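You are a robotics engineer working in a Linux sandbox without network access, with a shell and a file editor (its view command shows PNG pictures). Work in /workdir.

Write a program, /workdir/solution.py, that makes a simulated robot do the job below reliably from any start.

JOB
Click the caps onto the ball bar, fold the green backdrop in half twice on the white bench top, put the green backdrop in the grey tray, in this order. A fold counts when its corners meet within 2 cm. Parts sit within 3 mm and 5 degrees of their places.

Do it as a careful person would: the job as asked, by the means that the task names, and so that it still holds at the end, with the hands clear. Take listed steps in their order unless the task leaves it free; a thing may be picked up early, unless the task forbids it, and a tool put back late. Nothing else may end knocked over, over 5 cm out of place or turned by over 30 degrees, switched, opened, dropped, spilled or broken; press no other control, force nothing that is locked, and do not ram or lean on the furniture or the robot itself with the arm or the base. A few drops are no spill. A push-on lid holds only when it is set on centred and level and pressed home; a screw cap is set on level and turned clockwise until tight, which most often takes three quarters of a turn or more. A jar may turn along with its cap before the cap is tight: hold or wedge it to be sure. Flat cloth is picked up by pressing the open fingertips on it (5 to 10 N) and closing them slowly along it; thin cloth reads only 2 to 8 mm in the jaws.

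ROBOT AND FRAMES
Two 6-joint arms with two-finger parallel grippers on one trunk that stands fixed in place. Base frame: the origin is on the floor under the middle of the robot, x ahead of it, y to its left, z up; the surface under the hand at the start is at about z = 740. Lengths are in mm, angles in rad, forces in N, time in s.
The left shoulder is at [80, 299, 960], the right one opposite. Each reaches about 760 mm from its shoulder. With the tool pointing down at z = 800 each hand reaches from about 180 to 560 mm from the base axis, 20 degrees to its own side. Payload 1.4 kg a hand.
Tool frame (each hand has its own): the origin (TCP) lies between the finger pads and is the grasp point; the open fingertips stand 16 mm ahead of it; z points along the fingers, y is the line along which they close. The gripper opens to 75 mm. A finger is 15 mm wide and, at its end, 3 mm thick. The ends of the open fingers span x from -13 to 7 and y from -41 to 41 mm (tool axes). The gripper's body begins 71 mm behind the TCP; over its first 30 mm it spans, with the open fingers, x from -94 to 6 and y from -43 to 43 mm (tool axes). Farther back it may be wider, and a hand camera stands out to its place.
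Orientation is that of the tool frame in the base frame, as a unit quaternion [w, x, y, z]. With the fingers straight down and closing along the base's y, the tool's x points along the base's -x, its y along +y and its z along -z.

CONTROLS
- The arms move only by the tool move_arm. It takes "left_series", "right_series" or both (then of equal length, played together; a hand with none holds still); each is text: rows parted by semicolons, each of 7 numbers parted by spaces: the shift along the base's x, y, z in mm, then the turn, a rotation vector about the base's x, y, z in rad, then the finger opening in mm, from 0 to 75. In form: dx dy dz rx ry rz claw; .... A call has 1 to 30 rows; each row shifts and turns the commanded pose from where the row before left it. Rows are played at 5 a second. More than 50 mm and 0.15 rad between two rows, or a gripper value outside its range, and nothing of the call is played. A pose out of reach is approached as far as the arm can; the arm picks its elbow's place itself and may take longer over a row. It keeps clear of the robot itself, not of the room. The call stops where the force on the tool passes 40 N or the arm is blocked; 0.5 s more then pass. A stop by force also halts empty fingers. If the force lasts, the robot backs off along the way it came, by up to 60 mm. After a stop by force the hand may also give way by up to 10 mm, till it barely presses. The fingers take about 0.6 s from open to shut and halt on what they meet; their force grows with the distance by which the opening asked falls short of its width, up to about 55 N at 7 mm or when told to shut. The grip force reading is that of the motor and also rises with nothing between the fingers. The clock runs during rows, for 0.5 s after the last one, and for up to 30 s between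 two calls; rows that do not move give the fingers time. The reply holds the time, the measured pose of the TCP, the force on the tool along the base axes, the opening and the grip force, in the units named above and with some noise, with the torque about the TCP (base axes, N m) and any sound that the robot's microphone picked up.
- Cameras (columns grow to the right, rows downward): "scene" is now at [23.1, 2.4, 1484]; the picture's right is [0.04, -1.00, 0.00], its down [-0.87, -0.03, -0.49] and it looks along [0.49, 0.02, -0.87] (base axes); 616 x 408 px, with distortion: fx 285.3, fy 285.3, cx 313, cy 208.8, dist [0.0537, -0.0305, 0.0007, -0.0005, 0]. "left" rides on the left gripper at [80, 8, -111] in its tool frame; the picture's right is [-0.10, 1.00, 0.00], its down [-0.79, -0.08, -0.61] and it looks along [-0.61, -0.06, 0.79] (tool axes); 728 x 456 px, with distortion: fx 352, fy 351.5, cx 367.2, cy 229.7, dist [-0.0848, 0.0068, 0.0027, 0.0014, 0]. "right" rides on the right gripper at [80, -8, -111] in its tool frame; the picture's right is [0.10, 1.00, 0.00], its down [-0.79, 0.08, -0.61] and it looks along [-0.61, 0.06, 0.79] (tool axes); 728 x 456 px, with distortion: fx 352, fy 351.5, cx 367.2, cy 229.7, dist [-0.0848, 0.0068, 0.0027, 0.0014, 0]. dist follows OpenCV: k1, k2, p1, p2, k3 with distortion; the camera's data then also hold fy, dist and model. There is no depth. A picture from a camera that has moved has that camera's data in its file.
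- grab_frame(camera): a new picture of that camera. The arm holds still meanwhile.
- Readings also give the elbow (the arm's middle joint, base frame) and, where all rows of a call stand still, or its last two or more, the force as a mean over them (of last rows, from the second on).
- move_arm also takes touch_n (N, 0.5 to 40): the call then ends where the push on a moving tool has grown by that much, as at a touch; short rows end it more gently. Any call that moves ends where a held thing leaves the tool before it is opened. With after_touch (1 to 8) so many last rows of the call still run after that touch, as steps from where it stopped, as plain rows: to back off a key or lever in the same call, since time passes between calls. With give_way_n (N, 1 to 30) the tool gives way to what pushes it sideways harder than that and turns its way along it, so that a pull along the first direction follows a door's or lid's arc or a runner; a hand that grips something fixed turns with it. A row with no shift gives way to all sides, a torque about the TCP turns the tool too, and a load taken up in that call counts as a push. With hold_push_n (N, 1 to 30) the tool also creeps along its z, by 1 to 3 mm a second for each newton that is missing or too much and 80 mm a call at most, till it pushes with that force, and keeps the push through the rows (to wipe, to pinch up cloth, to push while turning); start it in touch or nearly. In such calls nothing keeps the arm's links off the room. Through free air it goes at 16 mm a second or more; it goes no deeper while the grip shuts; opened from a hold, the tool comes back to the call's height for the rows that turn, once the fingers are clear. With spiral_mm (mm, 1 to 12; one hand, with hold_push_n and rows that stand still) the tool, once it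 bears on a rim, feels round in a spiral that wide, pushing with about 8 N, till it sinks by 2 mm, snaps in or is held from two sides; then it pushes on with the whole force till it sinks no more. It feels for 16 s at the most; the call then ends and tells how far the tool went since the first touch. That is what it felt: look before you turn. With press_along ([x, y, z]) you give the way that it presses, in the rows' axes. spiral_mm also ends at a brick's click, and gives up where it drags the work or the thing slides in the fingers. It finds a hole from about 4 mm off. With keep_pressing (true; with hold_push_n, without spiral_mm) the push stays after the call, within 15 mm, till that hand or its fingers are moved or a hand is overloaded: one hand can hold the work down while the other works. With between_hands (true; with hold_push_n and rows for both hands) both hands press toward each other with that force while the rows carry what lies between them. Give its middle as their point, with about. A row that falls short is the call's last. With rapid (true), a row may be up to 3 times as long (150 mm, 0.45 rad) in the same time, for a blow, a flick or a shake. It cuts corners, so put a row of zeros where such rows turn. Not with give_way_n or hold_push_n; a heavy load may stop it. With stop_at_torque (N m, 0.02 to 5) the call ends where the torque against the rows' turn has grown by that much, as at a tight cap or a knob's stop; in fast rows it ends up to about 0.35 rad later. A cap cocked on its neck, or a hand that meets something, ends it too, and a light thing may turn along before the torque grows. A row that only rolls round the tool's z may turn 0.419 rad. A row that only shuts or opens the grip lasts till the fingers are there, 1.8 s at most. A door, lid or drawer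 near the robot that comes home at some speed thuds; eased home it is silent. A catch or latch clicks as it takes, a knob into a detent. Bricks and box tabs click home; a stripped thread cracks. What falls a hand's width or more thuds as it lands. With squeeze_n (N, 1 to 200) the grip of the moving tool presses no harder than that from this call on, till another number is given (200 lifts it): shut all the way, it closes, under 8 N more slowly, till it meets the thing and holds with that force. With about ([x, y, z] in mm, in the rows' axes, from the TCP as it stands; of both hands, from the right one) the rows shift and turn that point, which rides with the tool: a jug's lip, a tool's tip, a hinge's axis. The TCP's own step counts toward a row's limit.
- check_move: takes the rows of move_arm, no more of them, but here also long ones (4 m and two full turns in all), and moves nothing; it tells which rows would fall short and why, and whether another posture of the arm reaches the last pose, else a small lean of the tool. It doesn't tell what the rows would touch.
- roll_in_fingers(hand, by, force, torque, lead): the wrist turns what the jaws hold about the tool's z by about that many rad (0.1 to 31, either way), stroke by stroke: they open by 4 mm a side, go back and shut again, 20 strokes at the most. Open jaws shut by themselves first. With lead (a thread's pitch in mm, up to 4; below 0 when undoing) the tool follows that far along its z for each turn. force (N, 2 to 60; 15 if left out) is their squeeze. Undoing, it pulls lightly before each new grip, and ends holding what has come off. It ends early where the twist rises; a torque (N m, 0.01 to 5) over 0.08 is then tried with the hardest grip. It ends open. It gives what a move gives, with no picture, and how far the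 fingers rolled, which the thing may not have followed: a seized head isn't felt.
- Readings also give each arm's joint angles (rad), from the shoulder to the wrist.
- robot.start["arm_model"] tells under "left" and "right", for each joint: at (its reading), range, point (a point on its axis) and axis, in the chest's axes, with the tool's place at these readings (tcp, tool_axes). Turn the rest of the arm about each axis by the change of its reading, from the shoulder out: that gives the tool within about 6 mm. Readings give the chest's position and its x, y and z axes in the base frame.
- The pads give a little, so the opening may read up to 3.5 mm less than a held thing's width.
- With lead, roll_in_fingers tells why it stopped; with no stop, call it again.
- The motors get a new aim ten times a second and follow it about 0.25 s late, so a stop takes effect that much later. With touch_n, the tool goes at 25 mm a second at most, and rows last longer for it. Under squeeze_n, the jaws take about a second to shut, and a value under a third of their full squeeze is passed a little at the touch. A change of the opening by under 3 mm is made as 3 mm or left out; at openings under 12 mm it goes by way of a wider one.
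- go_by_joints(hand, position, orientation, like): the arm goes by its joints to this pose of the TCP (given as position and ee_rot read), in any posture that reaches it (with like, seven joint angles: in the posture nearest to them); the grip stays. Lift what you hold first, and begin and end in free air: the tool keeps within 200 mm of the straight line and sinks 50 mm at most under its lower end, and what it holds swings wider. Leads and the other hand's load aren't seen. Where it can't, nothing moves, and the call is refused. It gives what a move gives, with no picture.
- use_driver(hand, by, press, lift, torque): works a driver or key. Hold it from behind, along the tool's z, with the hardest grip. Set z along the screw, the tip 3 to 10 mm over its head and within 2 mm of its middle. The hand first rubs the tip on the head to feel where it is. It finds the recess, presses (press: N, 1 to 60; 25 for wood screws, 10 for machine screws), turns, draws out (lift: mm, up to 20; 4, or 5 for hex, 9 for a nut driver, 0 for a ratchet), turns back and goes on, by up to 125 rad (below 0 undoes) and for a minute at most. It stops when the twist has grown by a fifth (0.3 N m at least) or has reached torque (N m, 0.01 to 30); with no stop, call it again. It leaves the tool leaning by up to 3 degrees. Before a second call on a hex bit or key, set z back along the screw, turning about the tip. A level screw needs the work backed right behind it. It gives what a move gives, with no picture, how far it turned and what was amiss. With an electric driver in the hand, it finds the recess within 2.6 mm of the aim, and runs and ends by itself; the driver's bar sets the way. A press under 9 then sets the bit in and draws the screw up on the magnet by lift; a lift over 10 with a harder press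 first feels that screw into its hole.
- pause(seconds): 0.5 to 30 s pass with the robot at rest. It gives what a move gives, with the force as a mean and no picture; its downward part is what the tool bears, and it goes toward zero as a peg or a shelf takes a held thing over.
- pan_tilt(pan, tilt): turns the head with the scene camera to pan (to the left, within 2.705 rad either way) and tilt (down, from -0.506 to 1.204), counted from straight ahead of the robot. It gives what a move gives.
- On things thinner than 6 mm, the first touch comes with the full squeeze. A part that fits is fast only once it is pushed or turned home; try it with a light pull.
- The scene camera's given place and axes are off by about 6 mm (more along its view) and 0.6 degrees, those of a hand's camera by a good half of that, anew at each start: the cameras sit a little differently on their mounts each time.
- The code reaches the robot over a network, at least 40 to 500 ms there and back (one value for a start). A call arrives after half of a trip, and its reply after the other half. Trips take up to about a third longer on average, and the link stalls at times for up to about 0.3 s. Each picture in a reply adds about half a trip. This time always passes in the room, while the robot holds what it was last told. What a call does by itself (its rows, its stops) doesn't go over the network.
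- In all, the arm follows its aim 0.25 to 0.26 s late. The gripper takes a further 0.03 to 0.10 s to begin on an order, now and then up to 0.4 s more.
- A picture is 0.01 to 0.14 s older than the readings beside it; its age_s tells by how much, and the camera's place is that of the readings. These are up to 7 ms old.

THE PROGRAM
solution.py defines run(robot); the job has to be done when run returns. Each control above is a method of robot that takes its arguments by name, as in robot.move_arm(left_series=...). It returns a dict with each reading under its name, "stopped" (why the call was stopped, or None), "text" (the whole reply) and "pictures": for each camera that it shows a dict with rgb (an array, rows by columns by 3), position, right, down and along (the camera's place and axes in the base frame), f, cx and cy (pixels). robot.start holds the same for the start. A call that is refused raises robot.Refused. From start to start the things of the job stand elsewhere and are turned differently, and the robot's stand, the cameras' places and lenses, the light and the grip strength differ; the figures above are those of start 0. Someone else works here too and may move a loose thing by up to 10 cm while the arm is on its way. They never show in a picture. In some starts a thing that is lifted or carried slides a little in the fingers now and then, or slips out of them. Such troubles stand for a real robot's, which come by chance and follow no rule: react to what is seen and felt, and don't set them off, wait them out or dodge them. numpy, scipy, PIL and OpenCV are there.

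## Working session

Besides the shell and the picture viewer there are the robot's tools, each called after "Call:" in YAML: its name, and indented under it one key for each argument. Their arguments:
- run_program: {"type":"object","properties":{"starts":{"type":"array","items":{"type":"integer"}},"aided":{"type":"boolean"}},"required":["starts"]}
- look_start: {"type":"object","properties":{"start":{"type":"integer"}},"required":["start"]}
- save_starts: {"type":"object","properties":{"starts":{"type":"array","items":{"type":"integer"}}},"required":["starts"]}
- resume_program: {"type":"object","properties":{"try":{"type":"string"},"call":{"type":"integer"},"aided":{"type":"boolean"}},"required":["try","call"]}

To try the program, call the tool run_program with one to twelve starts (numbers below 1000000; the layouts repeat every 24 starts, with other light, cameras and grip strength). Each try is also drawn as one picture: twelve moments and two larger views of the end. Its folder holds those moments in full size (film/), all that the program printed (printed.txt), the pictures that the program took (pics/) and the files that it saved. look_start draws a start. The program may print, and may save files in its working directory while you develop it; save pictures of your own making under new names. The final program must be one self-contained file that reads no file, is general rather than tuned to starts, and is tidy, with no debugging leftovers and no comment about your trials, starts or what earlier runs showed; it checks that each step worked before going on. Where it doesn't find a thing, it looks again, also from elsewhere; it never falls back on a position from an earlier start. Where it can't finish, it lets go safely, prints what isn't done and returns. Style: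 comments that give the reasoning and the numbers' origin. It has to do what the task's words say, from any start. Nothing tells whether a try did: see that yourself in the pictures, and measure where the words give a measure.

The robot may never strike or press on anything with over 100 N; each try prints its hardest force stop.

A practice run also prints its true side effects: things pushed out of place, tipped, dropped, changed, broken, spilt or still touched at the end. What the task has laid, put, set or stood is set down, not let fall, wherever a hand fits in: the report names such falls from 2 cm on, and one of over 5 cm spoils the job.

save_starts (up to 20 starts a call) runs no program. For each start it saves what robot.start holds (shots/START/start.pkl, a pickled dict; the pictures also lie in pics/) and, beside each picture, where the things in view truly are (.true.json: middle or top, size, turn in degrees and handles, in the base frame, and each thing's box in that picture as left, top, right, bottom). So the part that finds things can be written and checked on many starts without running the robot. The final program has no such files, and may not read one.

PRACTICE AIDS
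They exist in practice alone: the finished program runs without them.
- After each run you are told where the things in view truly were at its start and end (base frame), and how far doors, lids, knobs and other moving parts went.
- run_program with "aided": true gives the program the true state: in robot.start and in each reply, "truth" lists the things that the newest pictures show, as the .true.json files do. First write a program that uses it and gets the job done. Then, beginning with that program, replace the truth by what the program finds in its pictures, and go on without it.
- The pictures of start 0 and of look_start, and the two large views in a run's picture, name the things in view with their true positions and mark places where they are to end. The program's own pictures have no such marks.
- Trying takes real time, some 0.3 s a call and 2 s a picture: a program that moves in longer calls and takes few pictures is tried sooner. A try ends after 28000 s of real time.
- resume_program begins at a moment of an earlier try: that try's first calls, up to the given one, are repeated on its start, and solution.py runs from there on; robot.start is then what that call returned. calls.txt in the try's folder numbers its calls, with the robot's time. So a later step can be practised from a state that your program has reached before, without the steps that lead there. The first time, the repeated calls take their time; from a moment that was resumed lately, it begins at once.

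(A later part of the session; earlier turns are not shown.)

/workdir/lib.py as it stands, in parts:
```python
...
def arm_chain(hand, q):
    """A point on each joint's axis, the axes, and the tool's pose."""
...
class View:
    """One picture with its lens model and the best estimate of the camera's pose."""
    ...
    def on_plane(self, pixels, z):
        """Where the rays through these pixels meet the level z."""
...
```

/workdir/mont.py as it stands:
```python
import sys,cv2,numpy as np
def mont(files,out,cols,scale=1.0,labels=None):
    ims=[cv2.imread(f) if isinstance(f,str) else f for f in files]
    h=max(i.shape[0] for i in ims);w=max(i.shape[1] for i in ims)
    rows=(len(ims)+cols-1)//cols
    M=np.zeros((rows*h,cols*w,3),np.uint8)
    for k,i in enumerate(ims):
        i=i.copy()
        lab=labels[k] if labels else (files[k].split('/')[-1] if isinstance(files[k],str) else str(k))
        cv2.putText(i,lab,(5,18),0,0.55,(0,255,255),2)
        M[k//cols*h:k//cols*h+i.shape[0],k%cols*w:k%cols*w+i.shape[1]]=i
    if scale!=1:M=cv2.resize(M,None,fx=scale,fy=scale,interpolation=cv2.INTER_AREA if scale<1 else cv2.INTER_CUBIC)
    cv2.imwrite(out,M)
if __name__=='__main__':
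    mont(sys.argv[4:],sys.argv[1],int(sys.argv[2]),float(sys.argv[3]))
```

```bash
cd /workdir && cat xdev.py x39.py build.py sn.sh lg.sh
```

```text
#DEV helpers appended to experiments
import pickle,sys,time
np.set_printoptions(precision=2,suppress=True,linewidth=190)
_f=None
def P(*a):
    global _f
    if _f is None:_f=open('log.txt','w')
    print(*a,file=_f,flush=True)
def T(rig,name): return [t for t in rig.reply.get('truth',[]) if t['name']==name]
def view_pose(cal,hand,target,axes,dist,off=20):
    """tool pose with target at distance dist on the ray `off` degrees from tool z"""
    m=cal.mount[hand][0];ray=np.array([-np.sin(off*DEG),-0.05*SIDE[hand],np.cos(off*DEG)])
    return np.asarray(target,float)-axes@(m+dist*ray),axes
def quick_cal(rig,hands=('left','right')):
    cal=rig.calibration
    for h in SIDE: cal.mount[h]=fit_mount(View(h,rig.robot.start['pictures'][h]))[0]
    bar=np.array(T(rig,'ball bar')[0]['centre']);cal.set_landmark('bar',[bar[0],bar[1],0],[.5,.5,.003])
    park=PARK
    for h in hands:
        o='left' if h=='right' else 'right'
        rig.swing({o:rig.arms[o].angles(park[o])})
        az=heading(bar-arm_root(h))
        L=[(0,10,0,330),(50,0,20,300),(-50,0,-20,300),(0,22,0,290),(30,20,-15,260),(-30,20,15,260),(60,15,25,270),(-60,15,-25,270),(0,0,0,250)] if h=='left' else [(0,35,0,420),(-30,30,20,400),(20,40,-10,380),(-50,20,35,400),(0,50,0,360)]
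        for y,l,s,d in L:
            pose=view_pose(cal,h,bar,tool_axes(az+y*DEG,l*DEG,s*DEG),d)
            q,sp=cal.motor_angles(h,pose)
            if sp<10 or pose[0][2]<850 or (q<JOINT_LOW+.1).any() or (q>JOINT_HIGH-.1).any():P('skip',h,y,l,s,sp,pose[0]);continue
            rig.swing({h:q});v=rig.look(h);ok=cal.see_bar(v);P(h,ok,np.array(getattr(v,'bar_fit',0)),cal.x[cal.INDEX[h][:6]]/DEG)
    rig.swing({h:rig.arms[h].angles(park[h]) for h in SIDE})
def dump(rig,name='state.pkl',**more):
    pickle.dump((rig.calibration.__dict__,{h:{k:v for k,v in a.__dict__.items() if k!='calibration'} for h,a in rig.arms.items()},more),open(name,'wb'));pickle.dump({k:v for k,v in rig.room.__dict__.items() if k!='calibration'},open(name+'.room','wb'))
def restore(robot,path):
    rig=Rig(robot);d=pickle.load(open(path,'rb'));rig.calibration.__dict__.update(d[0])
    for h in SIDE:rig.arms[h].__dict__.update(d[1][h])
    import os
    rig.room.frame=rig.calibration.bar.copy()
    if os.path.exists(path+'.room'):rig.room.__dict__.update(pickle.load(open(path+'.room','rb')))
    rig.note(robot.start);rig.more=d[2] if len(d)>2 else {};return rig
def cloth(rig):
    c=T(rig,'green backdrop');return np.array(c[0]['own_corners']) if c else None
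def st(rig,tag,hands=SIDE):
    c=T(rig,'green backdrop')
    P(tag,'t',rig.reply['time'],*[f"{h[0]} {rig.arms[h].pose[0].round(1)} e{(rig.arms[h].pose[0]-rig.arms[h].target[0]).round(1)} F{rig.arms[h].force} w{rig.arms[h].width}" for h in hands],c and (np.array(c[0].get('own_corners')).astype(int).tolist(),c[0].get('top_z'),c[0].get('lies_open')))
def tip_pose(p,R):
    "pose whose lowest fingertip corner is at height p.z, tip centre over p"
    low=min((R@[x,0,16])[2] for x in(-7,7));c=R@[0,0,16];return np.array([p[0]-c[0],p[1]-c[1],p[2]-low]),R
def lines(rig,ways,step=15,opening=None,hold=1):
    hs=list(ways);here={h:rig.arms[h].target for h in hs};paths={h:[] for h in hs}
    for k in range(len(ways[hs[0]])):
        n=int(max(max(np.linalg.norm(ways[h][k][0]-here[h][0]),300*np.linalg.norm(turn_between(here[h][1],ways[h][k][1]))) for h in hs)/step)+1
        for h in hs:
            paths[h]+=[rig.arms[h].angles(blend(here[h],ways[h][k],(i+1)/n)) for i in range(n)];here[h]=ways[h][k]
    rig.follow({h:p+p[-1:]*hold for h,p in paths.items()},opening)
def pinch(rig,poses,w,F=9):
    rig.swing({h:rig.arms[h].angles(shifted(p,60*UP)) for h,p in poses.items()},opening=w)
    lines(rig,{h:[shifted(p,12*UP)] for h,p in poses.items()})
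    lines(rig,{h:[shifted(p,5*UP)] for h,p in poses.items()},step=4)
    for h in poses:rig.settle(h,shifted(poses[h],5*UP),within=1.2)
    lines(rig,{h:[p] for h,p in poses.items()},step=3)
    rows={}
    for h in poses:
        a=rig.arms[h];e=a.give(-F*UP)
        rows[h]=[a.step_to(a.goal,w,e*t) for t in(.5,1,1)]
    rig.play(rows);st(rig,'press',poses)
    rig.play({h:[np.r_[np.zeros(6),x] for x in list(np.arange(w-4,11,-4))+[0,0,0]] for h in poses})
    for h in poses:rig.arms[h].opening=0
    st(rig,'shut',poses)
PARK={'left':(np.array([330,440,1000.]),tool_axes(25*DEG,15*DEG)),'right':(np.array([330,-440,1000.]),tool_axes(-25*DEG,15*DEG))}
def park(rig):rig.swing({h:rig.arms[h].angles(PARK[h]) for h in SIDE})
def pics(rig,*c):
    for x in c:rig.look(x)
_note=Rig.note
KNOWN=('time','left_','right_','chest','head pan','truth')
def note(self,reply):
    _note(self,reply)
    extra=[l[:260] for l in reply['text'].splitlines() if not l.startswith(KNOWN) and 'joints allow' not in l]
    if extra and extra!=['taken']:P('  REPLY',reply['time'],extra)
    for h,a in self.arms.items():
        d=(inverse(h,*a.told)[0]-a.q)/DEG
        if getattr(self,'watch',0) and np.abs(d).max()>2.5:P('  OFF',reply['time'],h,d)
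    return reply
Rig.note=note
def cloth_cal(rig):
    cal=rig.calibration;C=cloth(rig);cal.set_landmark('cloth',C[:,:2]+[1,-1],3.0);mid=C.mean(0)
    v=rig.look('scene');P('scene',cal.see_bar(v),cal.see_cloth(v),getattr(v,'cloth_fit',0))
    for h in SIDE:
        s=SIDE[h];n=C[0 if s>0 else 1];f=C[3 if s>0 else 2]
        for tgt,y,l,sd,d in[(mid,0,10,0,330),(mid,-90*s,20,0,330),((n+f)/2,-90*s,0,0,300),(n,-90*s,0,0,220),(n,-20*s,0,0,220),(f,0,30,0,220),(mid,-45*s,25,0,300)]:
            pose=view_pose(cal,h,tgt,turn_about(1,-(l if abs(y)==90 else 0)*DEG)@tool_axes(y*DEG,(0 if abs(y)==90 else l)*DEG,sd*DEG),d,off=15)
            q,sp=cal.motor_angles(h,pose)
            if sp<10 or pose[0][2]<820 or (q<JOINT_LOW+.1).any() or (q>JOINT_HIGH-.1).any() or (pose[0]+pose[1]@[87,0,-120])[0]<195:P('skip',h,y,l,sp,pose[0]);continue
            rig.swing({h:q});v=rig.look(h);pre=v.pose;k=cal.see_cloth(v);ok=cal.see_bar(v)
            P(h,y,l,k,np.array(getattr(v,'cloth_fit',0)),ok,np.array(getattr(v,'bar_fit',0)),'moved',v.pose[0]-pre[0],turn_between(pre[1],v.pose[1])/DEG,cal.x[cal.INDEX[h][:6]]/DEG)
        rig.swing({h:rig.arms[h].angles(PARK[h])})
    P(cal.cloth-C[:,:2],cal.bar)
def press_pose(p,R,w):
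    low=min((R@[x,y,16])[2] for x in(-7,7) for y in(-w/2,w/2));c=R@[0,0,16];return np.array([p[0]-c[0],p[1]-c[1],p[2]-low]),R
def pinch1(rig,poses,w,F=7,rate=4,first=True):
    if first:rig.swing({h:rig.arms[h].angles(shifted(p,50*UP)) for h,p in poses.items()},opening=w)
    lines(rig,{h:[shifted(p,14*UP)] for h,p in poses.items()},opening=w)
    lines(rig,{h:[shifted(p,7*UP)] for h,p in poses.items()},step=4)
    for h in poses:rig.settle(h,shifted(poses[h],7*UP),within=1.0)
    lines(rig,{h:[shifted(p,-2*UP)] for h,p in poses.items()},step=3)
    rows={};out={}
    for h in poses:
        a=rig.arms[h];e=a.give(-F*UP)
        rows[h]=[a.step_to(a.goal,w,e*t) for t in(.5,1,1)]
    rig.play(rows)
    for h in poses:a=rig.arms[h];out[h]=[a.pose[0]-poses[h][0],turn_between(poses[h][1],a.pose[1])/DEG,a.force[2]]
    ws=list(np.arange(w-rate,11,-rate))
    try:rig.play({h:[np.r_[0,0,.05*(-1)**i,0,0,0,x] for i,x in enumerate(ws+ws[-1:]*(len(ws)%2))] for h in poses})
    except Stopped as e:P('STOP',e)
    pics(rig,*poses)
    try:rig.grip({h:0 for h in poses},rows=1)
    except Stopped as e:P('STOP2',e)
    for h in poses:a=rig.arms[h];a.opening=0;out[h]+=[a.pose[0]-poses[h][0],a.width]
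    return out

def pinch2(rig,poses,w,F=6,first=True):
    if first:rig.swing({h:rig.arms[h].angles(shifted(p,50*UP)) for h,p in poses.items()},opening=w)
    lines(rig,{h:[shifted(p,16*UP),shifted(p,12*UP),shifted(p,9*UP)] for h,p in poses.items()},opening=w)
    for h in poses:rig.settle(h,shifted(poses[h],9*UP),within=1.8,tries=2)
    rows={}
    for h in poses:
        a=rig.arms[h];rows[h]=[a.step_to(a.angles(shifted(poses[h],z*UP)),w) for z in(6,3,0)];e=a.give(-F*UP)
        rows[h]+=[a.step_to(a.goal,w,e*t) for t in(.5,1,1)]
    rig.play(rows);st(rig,'press',poses)
    for h in poses:
        a=rig.arms[h];dz=a.pose[0][2]-poses[h][0][2];a.goal=a.angles(shifted(poses[h],dz*UP));e=a.give(-F*UP)
        ws=list(np.arange(w-4,0,-4))+[0,0,0]
        rows[h]=[a.rows_to(a.goal+a.lead+e*(1+.01*(-1)**i),x) for i,x in enumerate(ws)]
    try:rig.play(rows)
    except Stopped as e:P('STOP',e);rig.grip({h:0 for h in poses},rows=1)
    st(rig,'shut',poses)
def edge_pinch(rig,h,edge,d,R,bite=22,gap=9,F=8,tilt=2,sweep=1,first=True,pic=False,rate=3.5):
    a=rig.arms[h];w=bite+gap;R=turn(tilt*DEG*np.cross(d,UP))@R
    pose=press_pose(raised(edge+(bite-w/2)*d,740),R,w)
    if first:rig.swing({h:a.angles(shifted(pose,50*UP))},opening=w)
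    lines(rig,{h:[shifted(pose,16*UP),shifted(pose,12*UP),shifted(pose,9*UP)]},opening=w)
    rig.settle(h,shifted(pose,9*UP),within=1.2,tries=3)
    rows=[a.step_to(a.angles(shifted(pose,z*UP)),w) for z in(6,3,0)];e=a.give(-F*UP)
    rig.play({h:rows+[a.step_to(a.goal,w,e*t) for t in(.5,1,1)]})
    out=[a.pose[0]-pose[0],turn_between(pose[1],a.pose[1])@np.cross(d,UP)/DEG,a.force[2]]
    if pic:rig.look(h)
    pose=shifted(pose,(a.pose[0][2]-pose[0][2])*UP)
    ws=list(np.arange(w-rate,11,-rate))
    rows=[a.step_to(a.angles(shifted(pose,(sweep+.01)*d*(w-x+2*rate)/2)),x,e) for x in ws]
    try:rig.play({h:rows})
    except Stopped as x:out+=['S']
    if pic:rig.look(h)
    try:rig.grip({h:0},rows=1)
    except Stopped as x:out+=['S2']
    out+=[(a.pose[0]-pose[0])@d,'w',a.width]
    return out,shifted(pose,d*sweep*w/2)
def unpinch(rig,poses,outs,w,F=4,rate=4,sweep=1):
    rows={}
    for h,p in poses.items():
        a=rig.arms[h];rows[h]=[a.step_to(a.angles(p),0)];e=a.give(-F*UP);rows[h]+=[a.step_to(a.goal,0,e)]*1
    rig.play(rows);st(rig,'touch',poses)
    for h,p in poses.items():
        a=rig.arms[h];e=a.give(-F*UP)
        rows[h]=[a.step_to(a.angles(shifted(p,(sweep+.01)*outs[h]*min(x+rate,w)/2)),x,e) for x in list(np.arange(8,w,rate))+[w]]
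    rig.play(rows)
def top_pinch(rig,poses,w,F=11,first=True,rate=4,end=None):
    if first:rig.swing({h:rig.arms[h].angles(shifted(p,50*UP)) for h,p in poses.items()},opening=w)
    lines(rig,{h:[shifted(p,16*UP),shifted(p,12*UP),shifted(p,9*UP)] for h,p in poses.items()},opening=w)
    for h in poses:rig.settle(h,shifted(poses[h],9*UP),within=1.2,tries=3)
    rows={}
    for h in poses:
        a=rig.arms[h];rows[h]=[a.step_to(a.angles(shifted(poses[h],z*UP)),w) for z in(6,3,0)];e=a.give(-F*UP)
        rows[h]+=[a.step_to(a.goal,w,e*t) for t in(.5,1,1)]
    rig.play(rows);st(rig,'press',poses)
    cmd={h:inverse(h,*rig.arms[h].told)[0] for h in poses}
    for x in list(np.linspace(w,15,int(round((w-15)/8))+1)[1:])+[0]:
        try:rig.play({h:[np.r_[np.zeros(6),x]] for h in poses})
        except Stopped:rig.play({h:[rig.arms[h].rows_to(cmd[h],x)] for h in poses})
    for h in poses:rig.arms[h].opening=0
    st(rig,'shut',poses);P([rig.reply[h+'_finger_force'] for h in poses])
def variant(L):
    import os
    n=int(open('/workdir/cnt').read()) if os.path.exists('/workdir/cnt') else 0
    open('/workdir/cnt','w').write(str(n+1));P('VARIANT',n,L[n%len(L)]);return L[n%len(L)]
def tipat(p,R):
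    low=min((R@[x,y,16])[2] for x in(-7,7) for y in(-4,4));c=R@[0,0,16];return np.array([p[0]-c[0],p[1]-c[1],p[2]-low]),R
def RR(lean,side,yaw=0):return turn_about(2,yaw)@turn_about(0,side*DEG)@turn_about(1,-lean*DEG)@np.diag([-1.,1,-1])
def tip(a):return a.pose[0]+16*a.pose[1][:,2]
def edge_pinches(rig,spec,bite=20,gap=8,F=8,thick=1.7,first=True,pic=False,lead=0,rate=4):
    "spec {hand:(edge point, inward dir, R)}; inner finger stays put"
    w=bite+gap;poses={}
    for h,(edge,d,R) in spec.items():
        poses[h]=press_pose(raised(edge+(bite-w/2)*d,740),turn((thick/w+1*DEG)*np.cross(d,UP))@R,w)
    if first:rig.swing({h:rig.arms[h].angles(shifted(p,50*UP)) for h,p in poses.items()},opening=w)
    lines(rig,{h:[shifted(p,18*UP),shifted(p,14*UP),shifted(p,11*UP)] for h,p in poses.items()},opening=w)
    for h in poses:rig.settle(h,shifted(poses[h],11*UP),within=1.2,tries=3)
    rows={}
    for h in poses:
        a=rig.arms[h];rows[h]=[a.step_to(a.angles(shifted(poses[h],z*UP)),w) for z in(7,3,0)];e=a.give(-F*UP)
        rows[h]+=[a.step_to(a.goal,w,e*t) for t in(.5,1,1)]
    rig.play(rows)
    if pic:pics(rig,*poses)
    for h in poses:
        a=rig.arms[h];d=spec[h][1];P('press',h,a.pose[0]-poses[h][0],'tilt',turn_between(poses[h][1],a.pose[1])@np.cross(d,UP)/DEG,a.force[2])
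        poses[h]=shifted(poses[h],(a.pose[0][2]-poses[h][0][2])*UP)
    p0={h:rig.arms[h].pose[0] for h in poses}
    ws=list(np.arange(w-rate,11,-rate))+[0,0]
    for attempt in range(3):
        rows={}
        for h in poses:
            a=rig.arms[h];d=spec[h][1];e=a.give(-F*UP+lead*d)
            rows[h]=[a.step_to(a.angles(shifted(poses[h],d*(w-max(x-rate,4))/2)),x,e) for x in ws]
        try:rig.play(rows);break
        except Stopped:ws=[0,0]
    for h in poses:a=rig.arms[h];P('shut',h,'inner moved',(a.pose[0]-p0[h])@spec[h][1]-(w-a.width)/2,'w',a.width,rig.reply[h+'_finger_force'])
    if pic:pics(rig,*poses)
    return {h:shifted(poses[h],spec[h][1]*(w-4)/2) for h in poses}
def RY(yaw,out=0,fwd=0):return turn_about(1,-fwd*DEG)@tool_axes(yaw*DEG,out*DEG)
def true_caps(rig):
    return [(np.array(c['centre']),-level(c['yaw']*DEG) if c['tilt']>45 else -UP) for c in T(rig,'sphere cap')]
def capst(rig,tag):
    a=rig.arms['left'];P(tag,'t',rig.reply['time'],a.pose[0],'e',a.pose[0]-a.target[0],turn_between(a.target[1],a.pose[1])/DEG,'F',a.force,'w',a.width,rig.reply['left_finger_force'],[(c['centre'],c['yaw'],c['tilt']) for c in T(rig,'sphere cap') if np.linalg.norm((c['centre']-a.pose[0])[:2])<45])
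def dump_views(rig):
    for v,_ in rig.views:v.field={k:f.astype(np.float16) for k,f in v.field.items() if 0}
    pickle.dump([(v.__dict__,c) for v,c in rig.views],open('views.pkl','wb'))
def run(robot):
    rig=Rig(robot);cal=rig.calibration
    get_bearings(rig);P('cal',rig.reply['time'],cal.bar,T(rig,'ball bar')[0]['centre'],np.sqrt(np.diag(cal.cov))[48:51],cal.x[:6]/DEG);dump(rig,'cal.pkl')
    try:click_caps(rig)
    except Failure as e:P('FAIL',e)
    dump(rig);dump_views(rig)
import glob,sys,re
final='final' in sys.argv
s=''.join(open(f).read() for f in sorted(glob.glob('/workdir/src/[a-y]_*.py')))
if final:
    s=re.sub(r'(?ms)^[ ]*#DEV\{\n.*?#DEV\}\n','',s)
    s=''.join(l for l in s.splitlines(True) if '#DEV' not in l)
    open('/workdir/solution.py','w').write(s)
else:
    open('/workdir/lib.py','w').write(s)
    ex=[a for a in sys.argv[1:] if a.endswith('.py')]
    if ex or 'dev' in sys.argv: open('/workdir/solution.py','w').write(s+''.join('\n\n'+open(e).read() for e in ex))
#!/bin/bash
# sn.sh N cols scale pattern: logs + montage of the newest N runs
ds=$(ls -d runs/* | tail -$1); for d in $ds; do echo $d; grep -v "'taken'" $d/log.txt | cut -c1-${W:-240}; done
python3 mont.py v/a.png ${2:-4} ${3:-0.5} $(for d in $ds; do ls $d/pics/*.png | grep -v /000_ | grep -E "${4:-.}" | tail -${K:-100}; done)
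#!/bin/bash
# lg.sh N [pattern]: compact logs of the newest N runs
for d in $(ls -d runs/* | tail -$1); do echo $d; grep -E "${2:-.}" $d/log.txt | grep -v "'taken'" | sed -E 's/ F\[[^]]*\]//g; s/([0-9])\.([] ])/\1\2/g; s/([0-9])\.0([], ])/\1\2/g; s/([0-9]\.[0-9])[0-9]{3,}/\1/g; s/np.float64//g; s/ +/ /g' | cut -c1-${W:-260}; done
```

```bash
cd /workdir && ls runs | tail -5; grep -vE "  (half|over t|at t|F[0-9]+ t|laid t)|'taken'" runs/080_start11/log.txt | sed -E 's/np.float64//g; s/array//g; s/ +/ /g' | cut -c1-210 | head -90
```

```text
079_start0
080_start11
080_start13
080_start4
080_start8
 REPLY 38.0 ['the left forearm leant on something, up to 16 N']
 REPLY 44.9 ['the left forearm leant on something, up to 5 N']
cal 47.7 [528.68 242.27 0.01] [533.0, 240.0, 771.0] [1.71 6.22 0.01] [-0.32 -0.22 0.32 1.32 0.33 1.49]
survey 52.0 set() [[428.0, 318.0, 759.0], [511.0, 392.0, 759.0], [505.0, 307.0, 759.0], [694.0, 385.0, 759.0]] [528.74 242.64 0.01]
 inspect (([424.57, 318.28, 759.12]), ([0.43, 0.9 , 0. ])) (np.float32(0.77346194), (1.0)) 0.6940403093173002 0.751219512195122 -0.09878048780487801
 take [90. 8. 1.] direct -0.2554728008674453 pick 11.712450161385963 11.738990462805784
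 above [ 1.82 -0.75 -0.35] 0.9999907789795247
 grip [ 0.45 -0.23 1.49] -0.26548303502070364 0.5779816513761468 0.3751046015676461 0.700507614213198
 lay ((11.474565185390773), (([408.11, 321.42, 759. ]), ([ 0.38, -0.92, 0. ])), np.int64(13))
survey 93.5 set() [[411.0, 321.0, 759.0], [510.0, 392.0, 759.0], [505.0, 306.0, 759.0], [692.0, 384.0, 759.0]] [528.14 242.24 0.01]
 inspect (([500.22, 304.17, 764.28]), ([ 0., 0., -1.])) (np.float32(0.8371061), (0.978021978021978)) 0.5466483059304827 0.9345238095238095 0.08357948302009635
 take [10. 8. 1.] direct 11.93345516834635 pick 11.81436852484997 11.93345516834635
 above [-0.21 -0.53 -0.61] 0.9999999999999998
 grip [-1.3 -0.19 -1.69] -1.1854180410119215 0.5145631067961165 0.6275500978834748 0.7730496453900709
 grip [-0.02 0.09 -0.07] 0.5623256428529138 0.5048543689320388 0.6185783582909189 0.7333333333333333
 over 0 True ((0.6590909090909091), (1.7467347760054217), 88) [-0.4 -0.22 -0.08]
 REPLY 127.7 ['heard: snap']
survey 138.9 {0} [[411.0, 321.0, 759.0], [510.0, 392.0, 759.0], [692.0, 384.0, 759.0]] [528.1 242.05 0.01]
 inspect (([509.49, 393.96, 758.71]), ([0.99, 0.13, 0. ])) (np.float32(0.73217046), (1.0)) 0.6994310961882786 0.5539906103286385 -0.20000000000000007
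 take [90. 8. 1.] direct -9.0 pick 11.979011040594946 11.980425686950058
 above [ 0.04 -0.19 -0.01] 0.9999997436647925
 grip [-1.93 -0.11 -0.27] -1.3829864634230289 0.5833333333333334 0.37773016939567616 0.6289308176100629
 lay ((10.61549590870655), (([567.86, 357.55, 759. ]), ([ 0.38, -0.92, 0. ])), np.int64(13))
survey 180.2 {0} [[411.0, 321.0, 759.0], [570.0, 356.0, 759.0], [692.0, 384.0, 759.0]] [528.13 242.11 0.01]
 inspect (([569.11, 359.32, 759.46]), ([-0.37, 0.93, 0. ])) (np.float32(0.75836223), (0.9550561797752809)) 0.7102471429385956 0.9532710280373832 -0.10327102803738317
 take [-50. 16. 1.] direct 11.429629794888662 pick 10.480228028870426 11.619807778936673
 above [-0.34 -0.63 0.41] 0.9999841580519011
 grip [-2. -0.55 1.87] -2.3722058626243947 0.5625 0.9507426025561503 0.9469026548672567
 grip [ 2.4 0.24 -3.86] 2.7398636887160643 0.5238095238095238 0.9669602060565738 1.0251046025104602
 over 1 True ((0.8181818181818182), (6.8068984112390725), 143) [-0.95 -3.24 -4.27]
 REPLY 215.3 ['heard: snap']
survey 226.6 {0, 1} [[410.0, 323.0, 759.0], [692.0, 386.0, 759.0]] [527.47 243.31 0.01]
 inspect (([408.47, 322.12, 759.72]), ([-0.37, 0.93, 0. ])) (np.float32(0.754345), (0.9213483146067416)) 0.7017439399288959 0.9124423963133641 -0.06244239631336414
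 inspect (([409.24, 319.72, 758.56]), ([-0.37, 0.93, 0. ])) (np.float32(0.61118555), (0.84)) 0.6465360502189418 0.4318181818181818 -0.26244239631336425
 take [-50. 16. 1.] direct 11.561652581559757 pick 11.553682813927617 11.636021851206355
 above [-0.79 1.46 0.3 ] 0.999960972000421
 grip [-0.94 -0.91 2.63] -1.2013923756229197 0.275 0.9547816615227743 0.9361702127659575
 grip [ 0.46 -0.06 -1.16] 0.20396561229398008 0.5180722891566265 0.9651663592185413 1.1571072319201996
 over 2 True ((0.8761467889908257), (1.8319702058611644), 218) [ 0.11 -0.61 -1.1 ]
 REPLY 274.8 ['heard: snap']
survey 286.6 {0, 1, 2} [[691.0, 385.0, 759.0]] [527.11 242.73 0.01]
 inspect (([693.27, 387.55, 759.76]), ([ 0.99, -0.13, -0. ])) (np.float32(0.7003715), (0.9444444444444444)) 0.7348029802928686 0.4385026737967914 -0.2
 take [135. 8. 1.] direct -9.0 pick 11.93492766137618 11.935528506201084
 above [-0.54 -0.87 -0.4 ] 0.9999995255564348
 grip [-3.5 0.1 1.12] -0.0034599531886642756 0.5280898876404494 0.9799367171576027 0.183206106870229
 lay (3, (([687.61, 393.4 , 759. ]), ([-0.92, 0.38, 0. ])), np.int64(13))
survey 331.3 {0, 1, 2} [[687.0, 393.0, 759.0]] [528.07 242.75 0.01]
 inspect (([686.9 , 396. , 759.94]), ([-0.92, 0.39, 0. ])) (np.float32(0.8067298), (0.9340659340659341)) 0.6885705872295488 0.4972972972972973 0.20000000000000007
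 take [135. 0. 1.] direct -9.0 pick 11.855163544270269 11.857337219227324
 above [-1.2 -0.34 0.34] 0.9999230294088772
 grip [ 5.73 -0.43 2.52] -1.174103752301808 0.7078651685393258 0.9594916584920393 0.1693548387096774
 lay (3, (([687.61, 393.4 , 759. ]), ([-0.71, 0.71, 0. ])), np.int64(11))
survey 367.8 {0, 1, 2} [[695.0, 396.0, 759.0]] [528.3 242.7 0.01]
 inspect (([693.61, 398.97, 759.74]), ([-0.7 , 0.71, 0. ])) (np.float32(0.8046521), (0.9565217391304348)) 0.6656663723547095 0.4578313253012048 0.2000000000000001
 take [130. 0. 10.] direct -9.0 pick 11.19057082491234 11.372644576620015
 above [-0.45 0.53 0.05] 0.9999987357451395
 grip [ 0.04 0.11 -0.45] -0.8264569741863739 0.6904761904761905 0.9345466855499913 0.2183406113537118
 lay (3, (([687.61, 393.4 , 759. ]), ([-0.71, 0.71, 0. ])), np.int64(10))
survey 401.6 {0, 1, 2} [[681.0, 384.0, 759.0]] [527.92 244.3 0.01]
 inspect (([680.42, 385.61, 759.44]), ([-0.69, 0.72, 0. ])) (np.float32(0.82766837), (0.945054945054945)) 0.6631819351644016 0.5028571428571429 0.19999999999999996
 take [130. 0. 10.] direct -9.0 pick 11.366290028285938 11.555811827722401
 above [-0.01 0.41 -0.35] 0.9999982664129675
 grip [-2.78 -0.75 -1.78] 0.9717865071500585 0.6235294117647059 0.9545781393303944 0.21296296296296297
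 lay (3, (([647.61, 393.12, 759. ]), ([-0.71, 0.71, 0. ])), np.int64(12))
survey 441.1 {0, 1, 2} [[646.0, 391.0, 759.0]] [528.07 244.78 0.01]
 inspect (([644.81, 391.99, 759.31]), ([-0.72, 0.69, 0. ])) (np.float32(0.75813335), (0.9560439560439561)) 0.6816638956347749 0.4588235294117647 0.2
 take [135. 8. 1.] direct -9.0 pick 11.737822728056793 11.745674544074534
 above [-0.39 0.19 -0.23] 0.9999985815278197
 grip [-1.38 0.59 -0.58] 0.7822618872201417 0.5714285714285714 0.981832336868494 0.18584070796460178
 lay (3, (([647.61, 393.12, 759. ]), ([-0.71, 0.71, 0. ])), np.int64(13))
survey 480.1 {0, 1, 2} [[646.0, 392.0, 759.0]] [527.97 245.25 0.01]
 inspect (([645.35, 391.93, 759.2 ]), ([-0.69, 0.73, 0. ])) (np.float32(0.8162479), (0.967391304347826)) 0.6606236550408469 0.4691358024691358 0.2
 take [135. 0. 1.] direct -9.0 pick 11.686835233120688 11.726821967596154
 above [-0.14 1.2 0.28] 0.9997596379770517
 grip [0.96 0.47 2.58] -1.429499673990672 0.6206896551724138 0.9680614917912147 0.205607476635514
 lay (3, (([647.61, 393.12, 759. ]), ([-0.71, 0.71, 0. ])), np.int64(12))
survey 518.9 {0, 1, 2} [[651.0, 392.0, 759.0]] [527.97 245.38 0.01]
 inspect (([649.89, 392.9 , 759.55]), ([-0.68, 0.73, 0. ])) (np.float32(0.8217888), (0.9565217391304348)) 0.6661781087719072 0.47398843930635837 0.19999999999999996
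 take [130. 8. 5.] direct -9.0 pick 11.537009226302283 11.726101846634666
 above [-0.18 0.3 -0.53] 0.9999935978284369
 grip [-1.36 -0.2 -0.91] -2.2330843337876822 0.6931818181818182 0.9274641175398212 0.232
 lay (3, (([647.61, 393.12, 759. ]), ([-0.92, 0.38, 0. ])), np.int64(13))
survey 567.5 {0, 1, 2} [[644.0, 389.0, 759.0]] [528.01 245.62 0.01]
 inspect (([642.22, 389.41, 759.04]), ([-0.92, 0.39, 0. ])) (np.float32(0.8617038), (1.0)) 0.7243876031607981 0.39195979899497485 0.20000000000000007
 take [125. 8. 1.] direct -9.0 pick 11.847313268111453 11.860144480844111
 above [-0.38 -0.77 -0.12] 0.9999965491391855
 grip [-3.76 -0.02 0.82] -0.7965796341721574 0.6627906976744186 0.9073816394884558 0.17829457364341086
 lay ((1.1156508619620695), (([569.74, 92.56, 759. ]), ([-0.92, 0.38, 0. ])), np.int64(13))
survey 616.7 {0, 1, 2} [[567.0, 91.0, 759.0]] [527.94 246.15 0.01]
 inspect (([566.26, 86.18, 761.74]), ([-0.91, 0.41, 0. ])) (np.float32(0.98648), (1.0)) 0.7380876211716346 0.5921787709497207 0.19999999999999996
```

```bash
cd /workdir && grep -vE "  (half|over t|at t|F[0-9]+ t|laid t)|'taken'" runs/080_start13/log.txt | sed -E 's/np.float64//g; s/array//g; s/ +/ /g' | cut -c1-210 | head -70; cat lay.py
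```

```text
cal 50.9 [486.61 296.28 0.01] [483.0, 290.0, 771.0] [1.5 5.74 0.01] [-0.28 -0.5 0.62 -1.31 1.39 0.31]
survey 55.9 set() [[343.0, 432.0, 759.0], [423.0, 445.0, 759.0], [634.0, 385.0, 759.0], [786.0, 326.0, 759.0]] [486.57 295.86 0.01]
 inspect (([339.69, 433.1 , 759.85]), ([-0.91, 0.42, 0. ])) (np.float32(0.95042676), (1.0)) 0.733478091807593 0.44696969696969696 -0.20000000000000007
 take [-90. 0. 1.] direct -0.9389552855055376 pick 11.766630805894728 11.788232084911376
 above [ 0.92 -0.33 0.51] 0.9999953465729057
 grip [-1.1 0.01 -1.66] 1.9243610282572563 0.42857142857142855 0.5067696746044184 0.9375
 lay ((11.649436712607216), (([525.33, 446.62, 759. ]), ([ 0.71, -0.71, 0. ])), np.int64(4))
survey 114.0 set() [[422.0, 445.0, 759.0], [528.0, 449.0, 759.0], [632.0, 384.0, 759.0], [784.0, 326.0, 759.0]] [485.58 295.69 0.01]
 inspect (([421.07, 443.6 , 759.75]), ([-0.21, 0.98, 0. ])) (np.float32(0.8098259), (1.0)) 0.6998720153359401 0.7509881422924901 -0.0990118577075099
 take [-55. 16. 5.] direct 7.4760721549929645 pick 7.4760721549929645 11.63518285101656
 above [-0.5 0.2 0.4] 0.99999606368895
 grip [ 0.28 -0.03 -1.65] 0.5415785456503799 0.5125 0.9411811744052644 0.9908256880733946
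 grip [ 0.37 -0.07 -0.66] 0.10428937462209766 0.5625 0.942042989143497 1.0161290322580645
 over 0 True ((0.9414893617021277), (4.331052120788027), 188) [ 0.04 0.68 -0.67]
 REPLY 164.0 ['heard: snap']
survey 179.6 {0} [[528.0, 449.0, 759.0], [632.0, 384.0, 759.0], [783.0, 326.0, 759.0]] [485.19 295.68 0.01]
 inspect (([525.82, 448.95, 760.38]), ([-0.7 , 0.71, 0. ])) (np.float32(0.95346665), (0.9891304347826086)) 0.6817619540517864 0.9919354838709677 -0.12000000000000004
 take [-45. 8. 1.] direct 11.64910756867518 pick 11.644820237378118 11.693576468182705
 above [ 0.16 -0.05 0.91] 0.9999918145182437
 grip [-0.9 -0.34 -0.88] 0.3173981480549317 0.4823529411764706 0.987461223315196 1.0210526315789474
 grip [ 0.4 0.08 -0.65] 0.4234825786051544 0.49411764705882355 0.9888025132285149 0.9602272727272727
 over 3 True ((0.9448818897637795), (5.636081838652822), 254) [-0.09 -0.3 -0.75]
 REPLY 227.0 ['heard: snap']
survey 241.1 {0, 3} [[631.0, 385.0, 759.0], [783.0, 326.0, 759.0]] [484.98 296.15 0.01]
 inspect (([629.02, 383.7 , 759.93]), ([0.97, 0.26, 0. ])) (np.float32(0.9201503), (1.0)) 0.7422319284112434 0.5911330049261084 -0.2
 take [115. 0. 1.] direct -9.0 pick 11.96752739760375 11.969905241452713
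 above [ 0.46 1.04 -0.75] 0.999995592223576
 grip [-1.88 -0.1 -0.28] 0.08851431937389354 0.5360824742268041 0.8366373217695195 0.26426426426426425
 lay ((1.3958668754805188), (([568.4 , 86.97, 759. ]), ([-0.92, 0.38, 0. ])), np.int64(13))
survey 298.9 {0, 3} [[568.0, 81.0, 759.0], [782.0, 326.0, 759.0]] [484.44 295.73 0.01]
 inspect (([566.11, 80.2 , 760.89]), ([-0.93, 0.38, 0. ])) (np.float32(0.9787821), (1.0)) 0.6917394630809129 0.3961352657004831 0.2
 take [110. 0. 1.] direct -9.0 pick 11.992766126228865 11.993691874891685
 above [ 0.62 -0.14 -1.41] 0.9999991370561884
 grip [ 1.36 -0.13 1.18] 0.3988362875544103 0.6 0.7619067873573926 0.32575757575757575
 lay ((11.444864464428209), (([525.93, 376.62, 759. ]), ([ 0.38, -0.92, 0. ])), np.int64(13))
survey 357.7 {0, 3} [[525.0, 376.0, 759.0], [781.0, 325.0, 759.0]] [484.05 294.92 0.01]
 inspect (([525.02, 374.92, 759.4 ]), ([-0.37, 0.93, 0. ])) (np.float32(0.93032736), (1.0)) 0.6669829610618867 0.9880478087649402 -0.12
 take [-45. 8. 1.] direct 11.568798513137715 pick 11.53560932713078 11.602616090228322
 above [-0.02 1.36 0.3 ] 0.999985249314063
 grip [-2.59 -0.33 -0.91] 0.9664309451127421 0.4523809523809524 0.9908102015707919 0.905829596412556
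 grip [ 0.35 0.12 -0.33] 0.3757903046219972 0.49411764705882355 0.9917076559439318 1.1827956989247312
 over 1 True ((0.9348659003831418), (2.0054121965012004), 261) [-0.26 -0.29 -0.49]
 REPLY 404.4 ['heard: snap']
survey 418.2 {0, 1, 3} [[781.0, 326.0, 759.0]] [484.1 296.29 0.01]
 inspect (([778.37, 325.56, 758.86]), ([0.81, 0.59, 0. ])) (np.float32(0.9394101), (0.978494623655914)) 0.7741998282385543 0.40752351097178685 -0.2
 take [175. 0. 1.] direct -9.0 pick -0.40166807172539964 -0.35751305471860817
survey 432.1 {0, 1, 3} [[781.0, 326.0, 759.0]] [484.1 296.28 0.01]
 inspect (([778.22, 325.7 , 757.5 ]), ([0.81, 0.59, 0. ])) (np.float32(0.939523), (0.9894736842105263)) 0.7653962127703905 0.4121212121212121 -0.19999999999999998
 take [165. 8. 1.] direct -9.0 pick -0.7104791381048597 -0.47581972864756983
survey 446.1 {0, 1, 3} [[781.0, 326.0, 759.0]] [484.11 296.31 0.01]
 inspect (([778.55, 325.61, 758.35]), ([0.81, 0.59, 0. ])) (np.float32(0.93269634), (0.989247311827957)) 0.7728527853253893 0.4025974025974026 -0.2
 take [175. 8. 1.] direct -9.0 pick -0.5705124183702042 -0.31162541604733945
survey 459.7 {0, 1, 3} [[781.0, 327.0, 759.0]] [484.11 296.36 0.01]
 inspect (([778.51, 325.87, 757.99]), ([0.81, 0.59, 0. ])) (np.float32(0.94110805), (0.9893617021276596)) 0.7692373476798537 0.43137254901960786 -0.2
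 take [175. 8. 1.] direct -9.0 pick -0.6410852596218368 -0.3214529772277729
survey 473.4 {0, 1, 3} [[781.0, 327.0, 759.0]] [484.11 296.43 0.01]
 inspect (([778.57, 325.94, 758.65]), ([0.81, 0.59, 0. ])) (np.float32(0.9321555), (0.989247311827957)) 0.7712438504982597 0.3948220064724919 -0.19999999999999996
 take [175. 0. 1.] direct -9.0 pick -0.6736975050019638 -0.24103943350985815
survey 487.0 {0, 1, 3} [[781.0, 327.0, 759.0]] [484.12 296.51 0.01]
 inspect (([778.72, 326.65, 758.51]), ([0.81, 0.59, 0. ])) (np.float32(0.95168257), (0.9893617021276596)) 0.7727443966947061 0.40978593272171254 -0.2
 take [175. 8. 1.] direct -9.0 pick -0.6779020213386027 -0.43440783472410194
survey 500.8 {0, 1, 3} [[781.0, 327.0, 759.0]] [484.12 296.6 0.01]
 inspect (([778.3 , 326.56, 757.8 ]), ([0.81, 0.59, 0. ])) (np.float32(0.92882574), (0.989247311827957)) 0.7683681242860884 0.4011627906976744 -0.19999999999999998
 take [175. 0. 1.] direct -9.0 pick -0.5358570237470679 -0.5321894395117159
survey 514.2 {0, 1, 3} [[781.0, 327.0, 759.0]] [484.12 296.68 0.01]
 inspect (([778.27, 326.81, 758.34]), ([0.81, 0.59, 0. ])) (np.float32(0.94781154), (0.978494623655914)) 0.7663762109423807 0.3952802359882006 -0.2
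 take [175. 0. 1.] direct -9.0 pick -0.3798308379933455 -0.35274095175163156
survey 528.0 {0, 1, 3} [[781.0, 327.0, 759.0]] [484.12 296.76 0.01]
 inspect (([778.38, 327.18, 758.44]), ([0.81, 0.59, 0. ])) (np.float32(0.9437312), (0.989247311827957)) 0.7706870356231383 0.4025974025974026 -0.2
 take [175. 0. 1.] direct -9.0 pick -0.4941126325096328 -0.46264810433555015
import json,glob,numpy as np
import sys
def layout(s):
    t={}
    for f in sorted(glob.glob(f'/workdir/shots/{s}/**/*.true.json',recursive=True)):
        for x in json.load(open(f))['things']:t[(x['name'],tuple(x.get('centre',x.get('top'))))]=x
    g={x['name']:x for x in t.values()}
    g['caps']=[x for k,x in sorted(t.items()) if x['name']=='sphere cap']
    return g
if __name__=='__main__':
  for s in range(24):
    g=layout(s);c=g.get('green backdrop');tr=g.get('grey tray') or g.get('tray');b=g.get('ball bar')
    C=np.array(c['own_corners']) if c else np.zeros((4,3))
    print(s,'bar',b and b['centre'][:2],b and b['yaw'],'tray',tr and tr.get('centre',tr.get('top'))[:2],tr and tr['yaw'],'cloth',C.mean(0)[:2].round(),round(np.degrees(np.arctan2(*(C[3]+C[2]-C[0]-C[1])[1::-1]))))
```

```bash
cd /workdir && cat t18.py | head -40; head -45 runs/080_start11/calls.txt | cut -c1-150; grep -l "leant" runs/*/log.txt; ls runs/080_start11 runs/080_start11/film; cat runs/080_start11/printed.txt | head
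```

```text
from lib import *
from lay import layout
import time
def room_of(s):
    g=layout(s);cal=Calibration();b=g['ball bar']['centre'];cal.set_landmark('bar',[b[0],b[1],0],1);r=Room(cal)
    r.caps=[(np.array(c['centre']),-level(c['yaw']*DEG) if c['tilt'] else -UP) for c in g['caps']];return r
if __name__=='__main__':
  G=(GRIP_CENTRES,GRIP_AXES)
  for s in range(24):
    r=room_of(s);t=time.time();caps=r.caps;r.caps=[]
    B=np.array([rate_holding(r,'left',G,(r.seat(k),-UP),ball=k)[1].max(1) for k in range(4)]);r.caps=caps
    line=f'{s:2d} '
    for c in r.caps:
        (p,R),sc=rate_holding(r,'left',G,c,cap=c);i,j=np.unravel_index(sc.argmax(),sc.shape);D=np.minimum(B,sc.max(1))
        line+=f'| {sc.max():4.1f} th{GRIP_ROWS[i,0]/DEG:4.0f} {GRIP_ROWS[i,1]:3.0f} {GRIP_ROWS[i,2]:.0f} '+''.join('#' if d>5 else '+' if d>2.5 else '.' for d in D.max(1))
    print(line,round(time.time()-t,1))
    if s in(0,8):
        for k in range(4):a=sorted(set((GRIP_ROWS[B[k]>5,0]/DEG).round().astype(int).tolist()));print(k,a)
1 4.5 s move_arm
2 5.7 s pan_tilt
3 5.8 s grab_frame
4 6.3 s check_move
5 8.9 s move_arm
6 8.9 s grab_frame
7 9.2 s check_move
8 12.6 s move_arm
9 12.7 s grab_frame
10 13.2 s check_move
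11 19.8 s move_arm
12 20.9 s move_arm
13 21.0 s grab_frame
14 21.4 s check_move
15 26.9 s move_arm
16 27.0 s grab_frame
17 27.3 s check_move
18 32.3 s move_arm
19 32.4 s grab_frame
20 32.6 s check_move
21 38.0 s move_arm
22 38.0 s grab_frame
23 38.3 s check_move
24 44.9 s move_arm
25 47.7 s move_arm
26 47.8 s grab_frame
27 48.0 s check_move
28 52.0 s move_arm
29 52.0 s grab_frame
30 52.8 s check_move
31 55.8 s move_arm
32 55.8 s grab_frame
33 63.1 s check_move
34 65.3 s move_arm
35 66.5 s move_arm
36 66.5 s grab_frame
37 68.2 s move_arm
38 70.0 s move_arm
39 71.3 s move_arm
40 72.8 s move_arm
41 75.0 s move_arm
42 75.0 s grab_frame
43 80.5 s check_move
44 82.7 s move_arm
45 85.7 s move_arm
runs/080_start11/log.txt
runs/080_start11:
cal.pkl
cal.pkl.room
calls.txt
film
film.png
log.txt
pics
printed.txt
solution.py
state.pkl
state.pkl.room
views.pkl

runs/080_start11/film:
00_0s.png
01_45s.png
02_94s.png
03_147s.png
04_227s.png
05_320s.png
06_402s.png
07_506s.png
08_600s.png
09_692s.png
10_809s.png
11_925s.png
```

```bash
cd /workdir && python3 - <<'E'
from lib import *
import pickle
np.set_printoptions(precision=2,suppress=True,linewidth=190)
V=pickle.load(open('runs/080_start11/views.pkl','rb'))
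for d,c in V[:9]:
    if d['camera']=='left':
        q=d['q'];pts,_,(p,R)=arm_chain('left',q);print(q,p,'elbow',pts[2],'pitch',pts[3],'wrist',pts[4])
E
ls runs/080_start11/pics | head -12; python3 mont.py v/a.png 2 1 runs/080_start11/film/00_0s.png runs/080_start11/film/01_45s.png
```

```text
[-0.13  0.37  1.49  1.04  1.54 -0.13] [441.46 349.21 950.12] elbow [ 175.12  314.77 1205.9 ] pitch [ 425.02  346.83 1193.88] wrist [ 443.01  349.14 1122.13]
[ 0.54  0.16  2.48 -0.18  2.23  1.08] [407.35 176.09 844.9 ] elbow [ 112.84  268.57 1220.72] pitch [ 259.85  181.12 1035.34] wrist [300.18 157.13 978.12]
[ 0.75 -0.04  2.58  0.34  2.25 -1.28] [323.93 243.43 883.41] elbow [  66.42  294.07 1223.76] pitch [ 205.45  165.61 1057.04] wrist [219.71 152.44 985.64]
[0.57 0.91 0.76 1.29 2.06 1.19] [506.75  60.19 917.48] elbow [ 252.06  175.79 1121.65] pitch [ 461.8    40.13 1156.74] wrist [ 472.86   32.98 1083.92]
[-0.32  0.21  2.41 -0.07  0.83 -1.29] [433.47 337.34 843.08] elbow [ 131.66  323.68 1218.11] pitch [ 297.2   378.38 1035.82] wrist [336.7  391.43 974.62]
[-0.34  0.64  1.21  0.98  0.89  1.25] [549.58 329.65 987.96] elbow [ 228.24  360.25 1170.98] pitch [ 465.51  445.22 1160.81] wrist [ 486.48  452.73 1090.24]
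[ 0.55  0.94  0.98  1.08  2.27 -1.07] [546.3  163.42 909.86] elbow [ 259.    178.52 1115.77] pitch [ 472.91   47.94 1087.22] wrist [ 481.32   42.8  1013.88]
000_left.json
000_left.png
000_right.json
000_right.png
000_scene.json
000_scene.png
004_scene.json
004_scene.png
007_left.json
007_left.png
011_left.json
011_left.png
```

View /workdir/v/a.png

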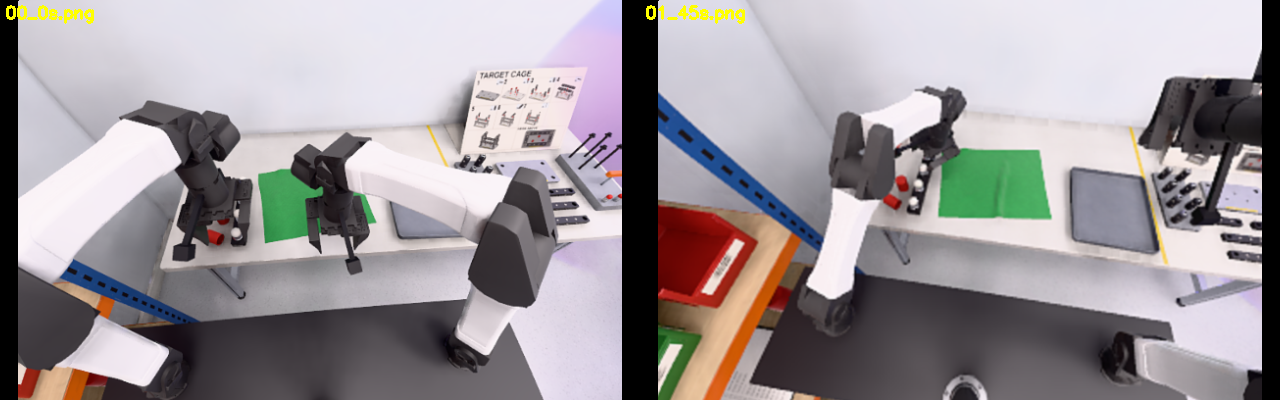

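```bash
cd /workdir && ls runs/080_start8/pics/*scene.png | head -5; python3 - <<'E'
import json,glob
for d in ('080_start8','080_start11','080_start13','080_start4'):
  for f in sorted(glob.glob(f'/workdir/runs/{d}/pics/*scene.json')):
    j=json.load(open(f));a=j['along']
    if a[1]>0.2:print(f,a);break
E
python3 - <<'E'
import cv2
a=cv2.imread('/workdir/runs/080_start11/pics/004_scene.png');cv2.imwrite('/workdir/v/a.png',cv2.resize(a,None,fx=2,fy=2,interpolation=cv2.INTER_CUBIC))
E
```

```text
runs/080_start8/pics/000_scene.png
runs/080_start8/pics/003_scene.png
runs/080_start8/pics/033_scene.png
runs/080_start8/pics/152_scene.png
runs/080_start8/pics/470_scene.png
```

View /workdir/v/a.png

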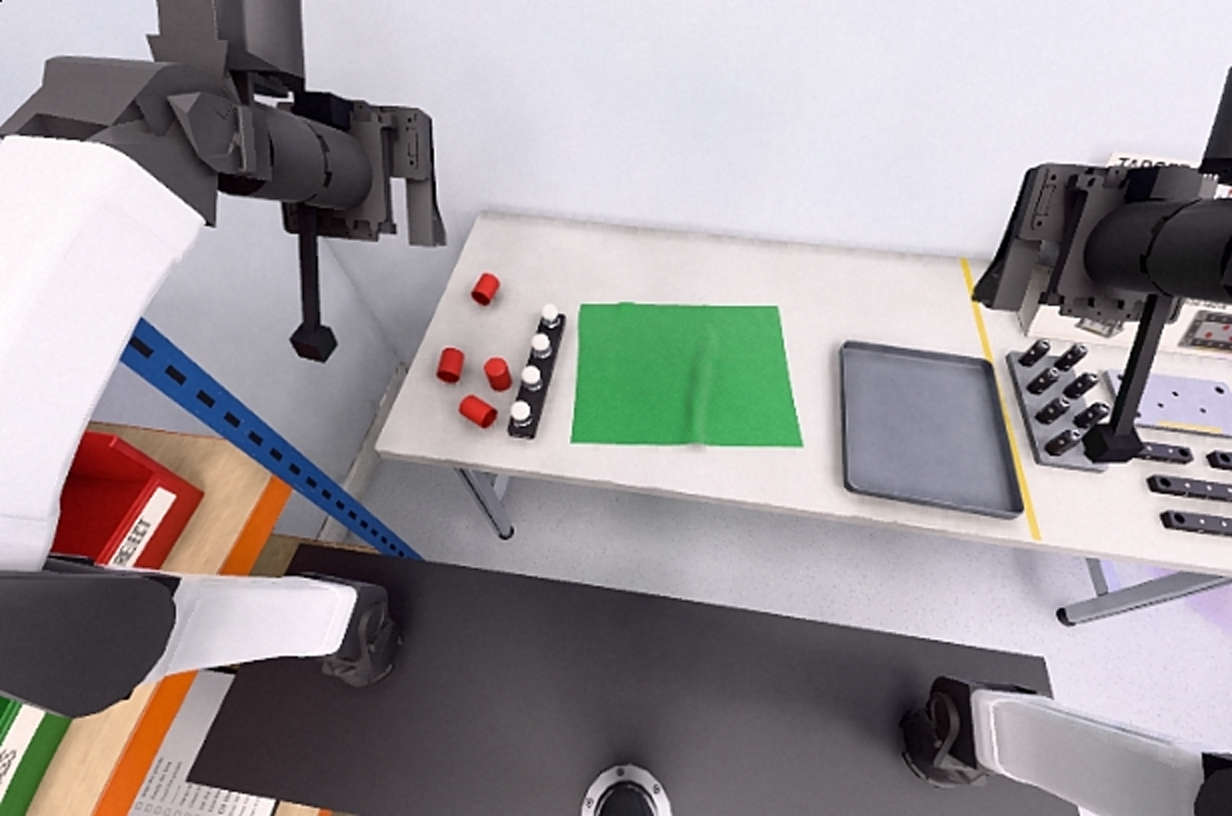

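```bash
cd /workdir && python3 - <<'E'
from lib import *
import pickle,json
np.set_printoptions(precision=1,suppress=True,linewidth=190)
V=pickle.load(open('runs/080_start11/views.pkl','rb'))
d=V[0][0];v=View.__new__(View);v.__dict__.update(d)
print(v.on_plane(np.array([[322,540],[360,470],[412,368]])/2,0))
print('bench corners',v.on_plane(np.array([[376,449],[481,210]])/2,740))
for z in (700,900,1000,1100,1200): print('post',z,v.on_plane(np.array([[145,322],[122,365],[420,556]])/2,z))
print(v.pose)
E
sed -n 20,26p runs/080_start11/calls.txt
```

```text
[[367.8 949.3   0. ]
 [593.8 934.7   0. ]
 [993.9 918.4   0. ]]
bench corners [[348.6 464.8 740. ]
 [940.1 469.5 740. ]]
post 700 [[ 564.1 1033.5  700. ]
 [ 463.1 1012.   700. ]
 [ 203.2  352.2  700. ]]
post 900 [[426.6 773.1 900. ]
 [351.3 757.1 900. ]
 [157.6 265.2 900. ]]
post 1000 [[ 357.8  642.9 1000. ]
 [ 295.4  629.7 1000. ]
 [ 134.7  221.8 1000. ]]
post 1100 [[ 289.   512.7 1100. ]
 [ 239.5  502.2 1100. ]
 [ 111.9  178.3 1100. ]]
post 1200 [[ 220.3  382.6 1200. ]
 [ 183.5  374.7 1200. ]
 [  89.1  134.8 1200. ]]
(array([  23.9,   10.7, 1485.6]), array([[ 0.2, -0.8,  0.5],
       [-1. , -0.1,  0.1],
       [-0. , -0.5, -0.9]]))
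20 32.6 s check_move
21 38.0 s move_arm
22 38.0 s grab_frame
23 38.3 s check_move
24 44.9 s move_arm
25 47.7 s move_arm
26 47.8 s grab_frame
```

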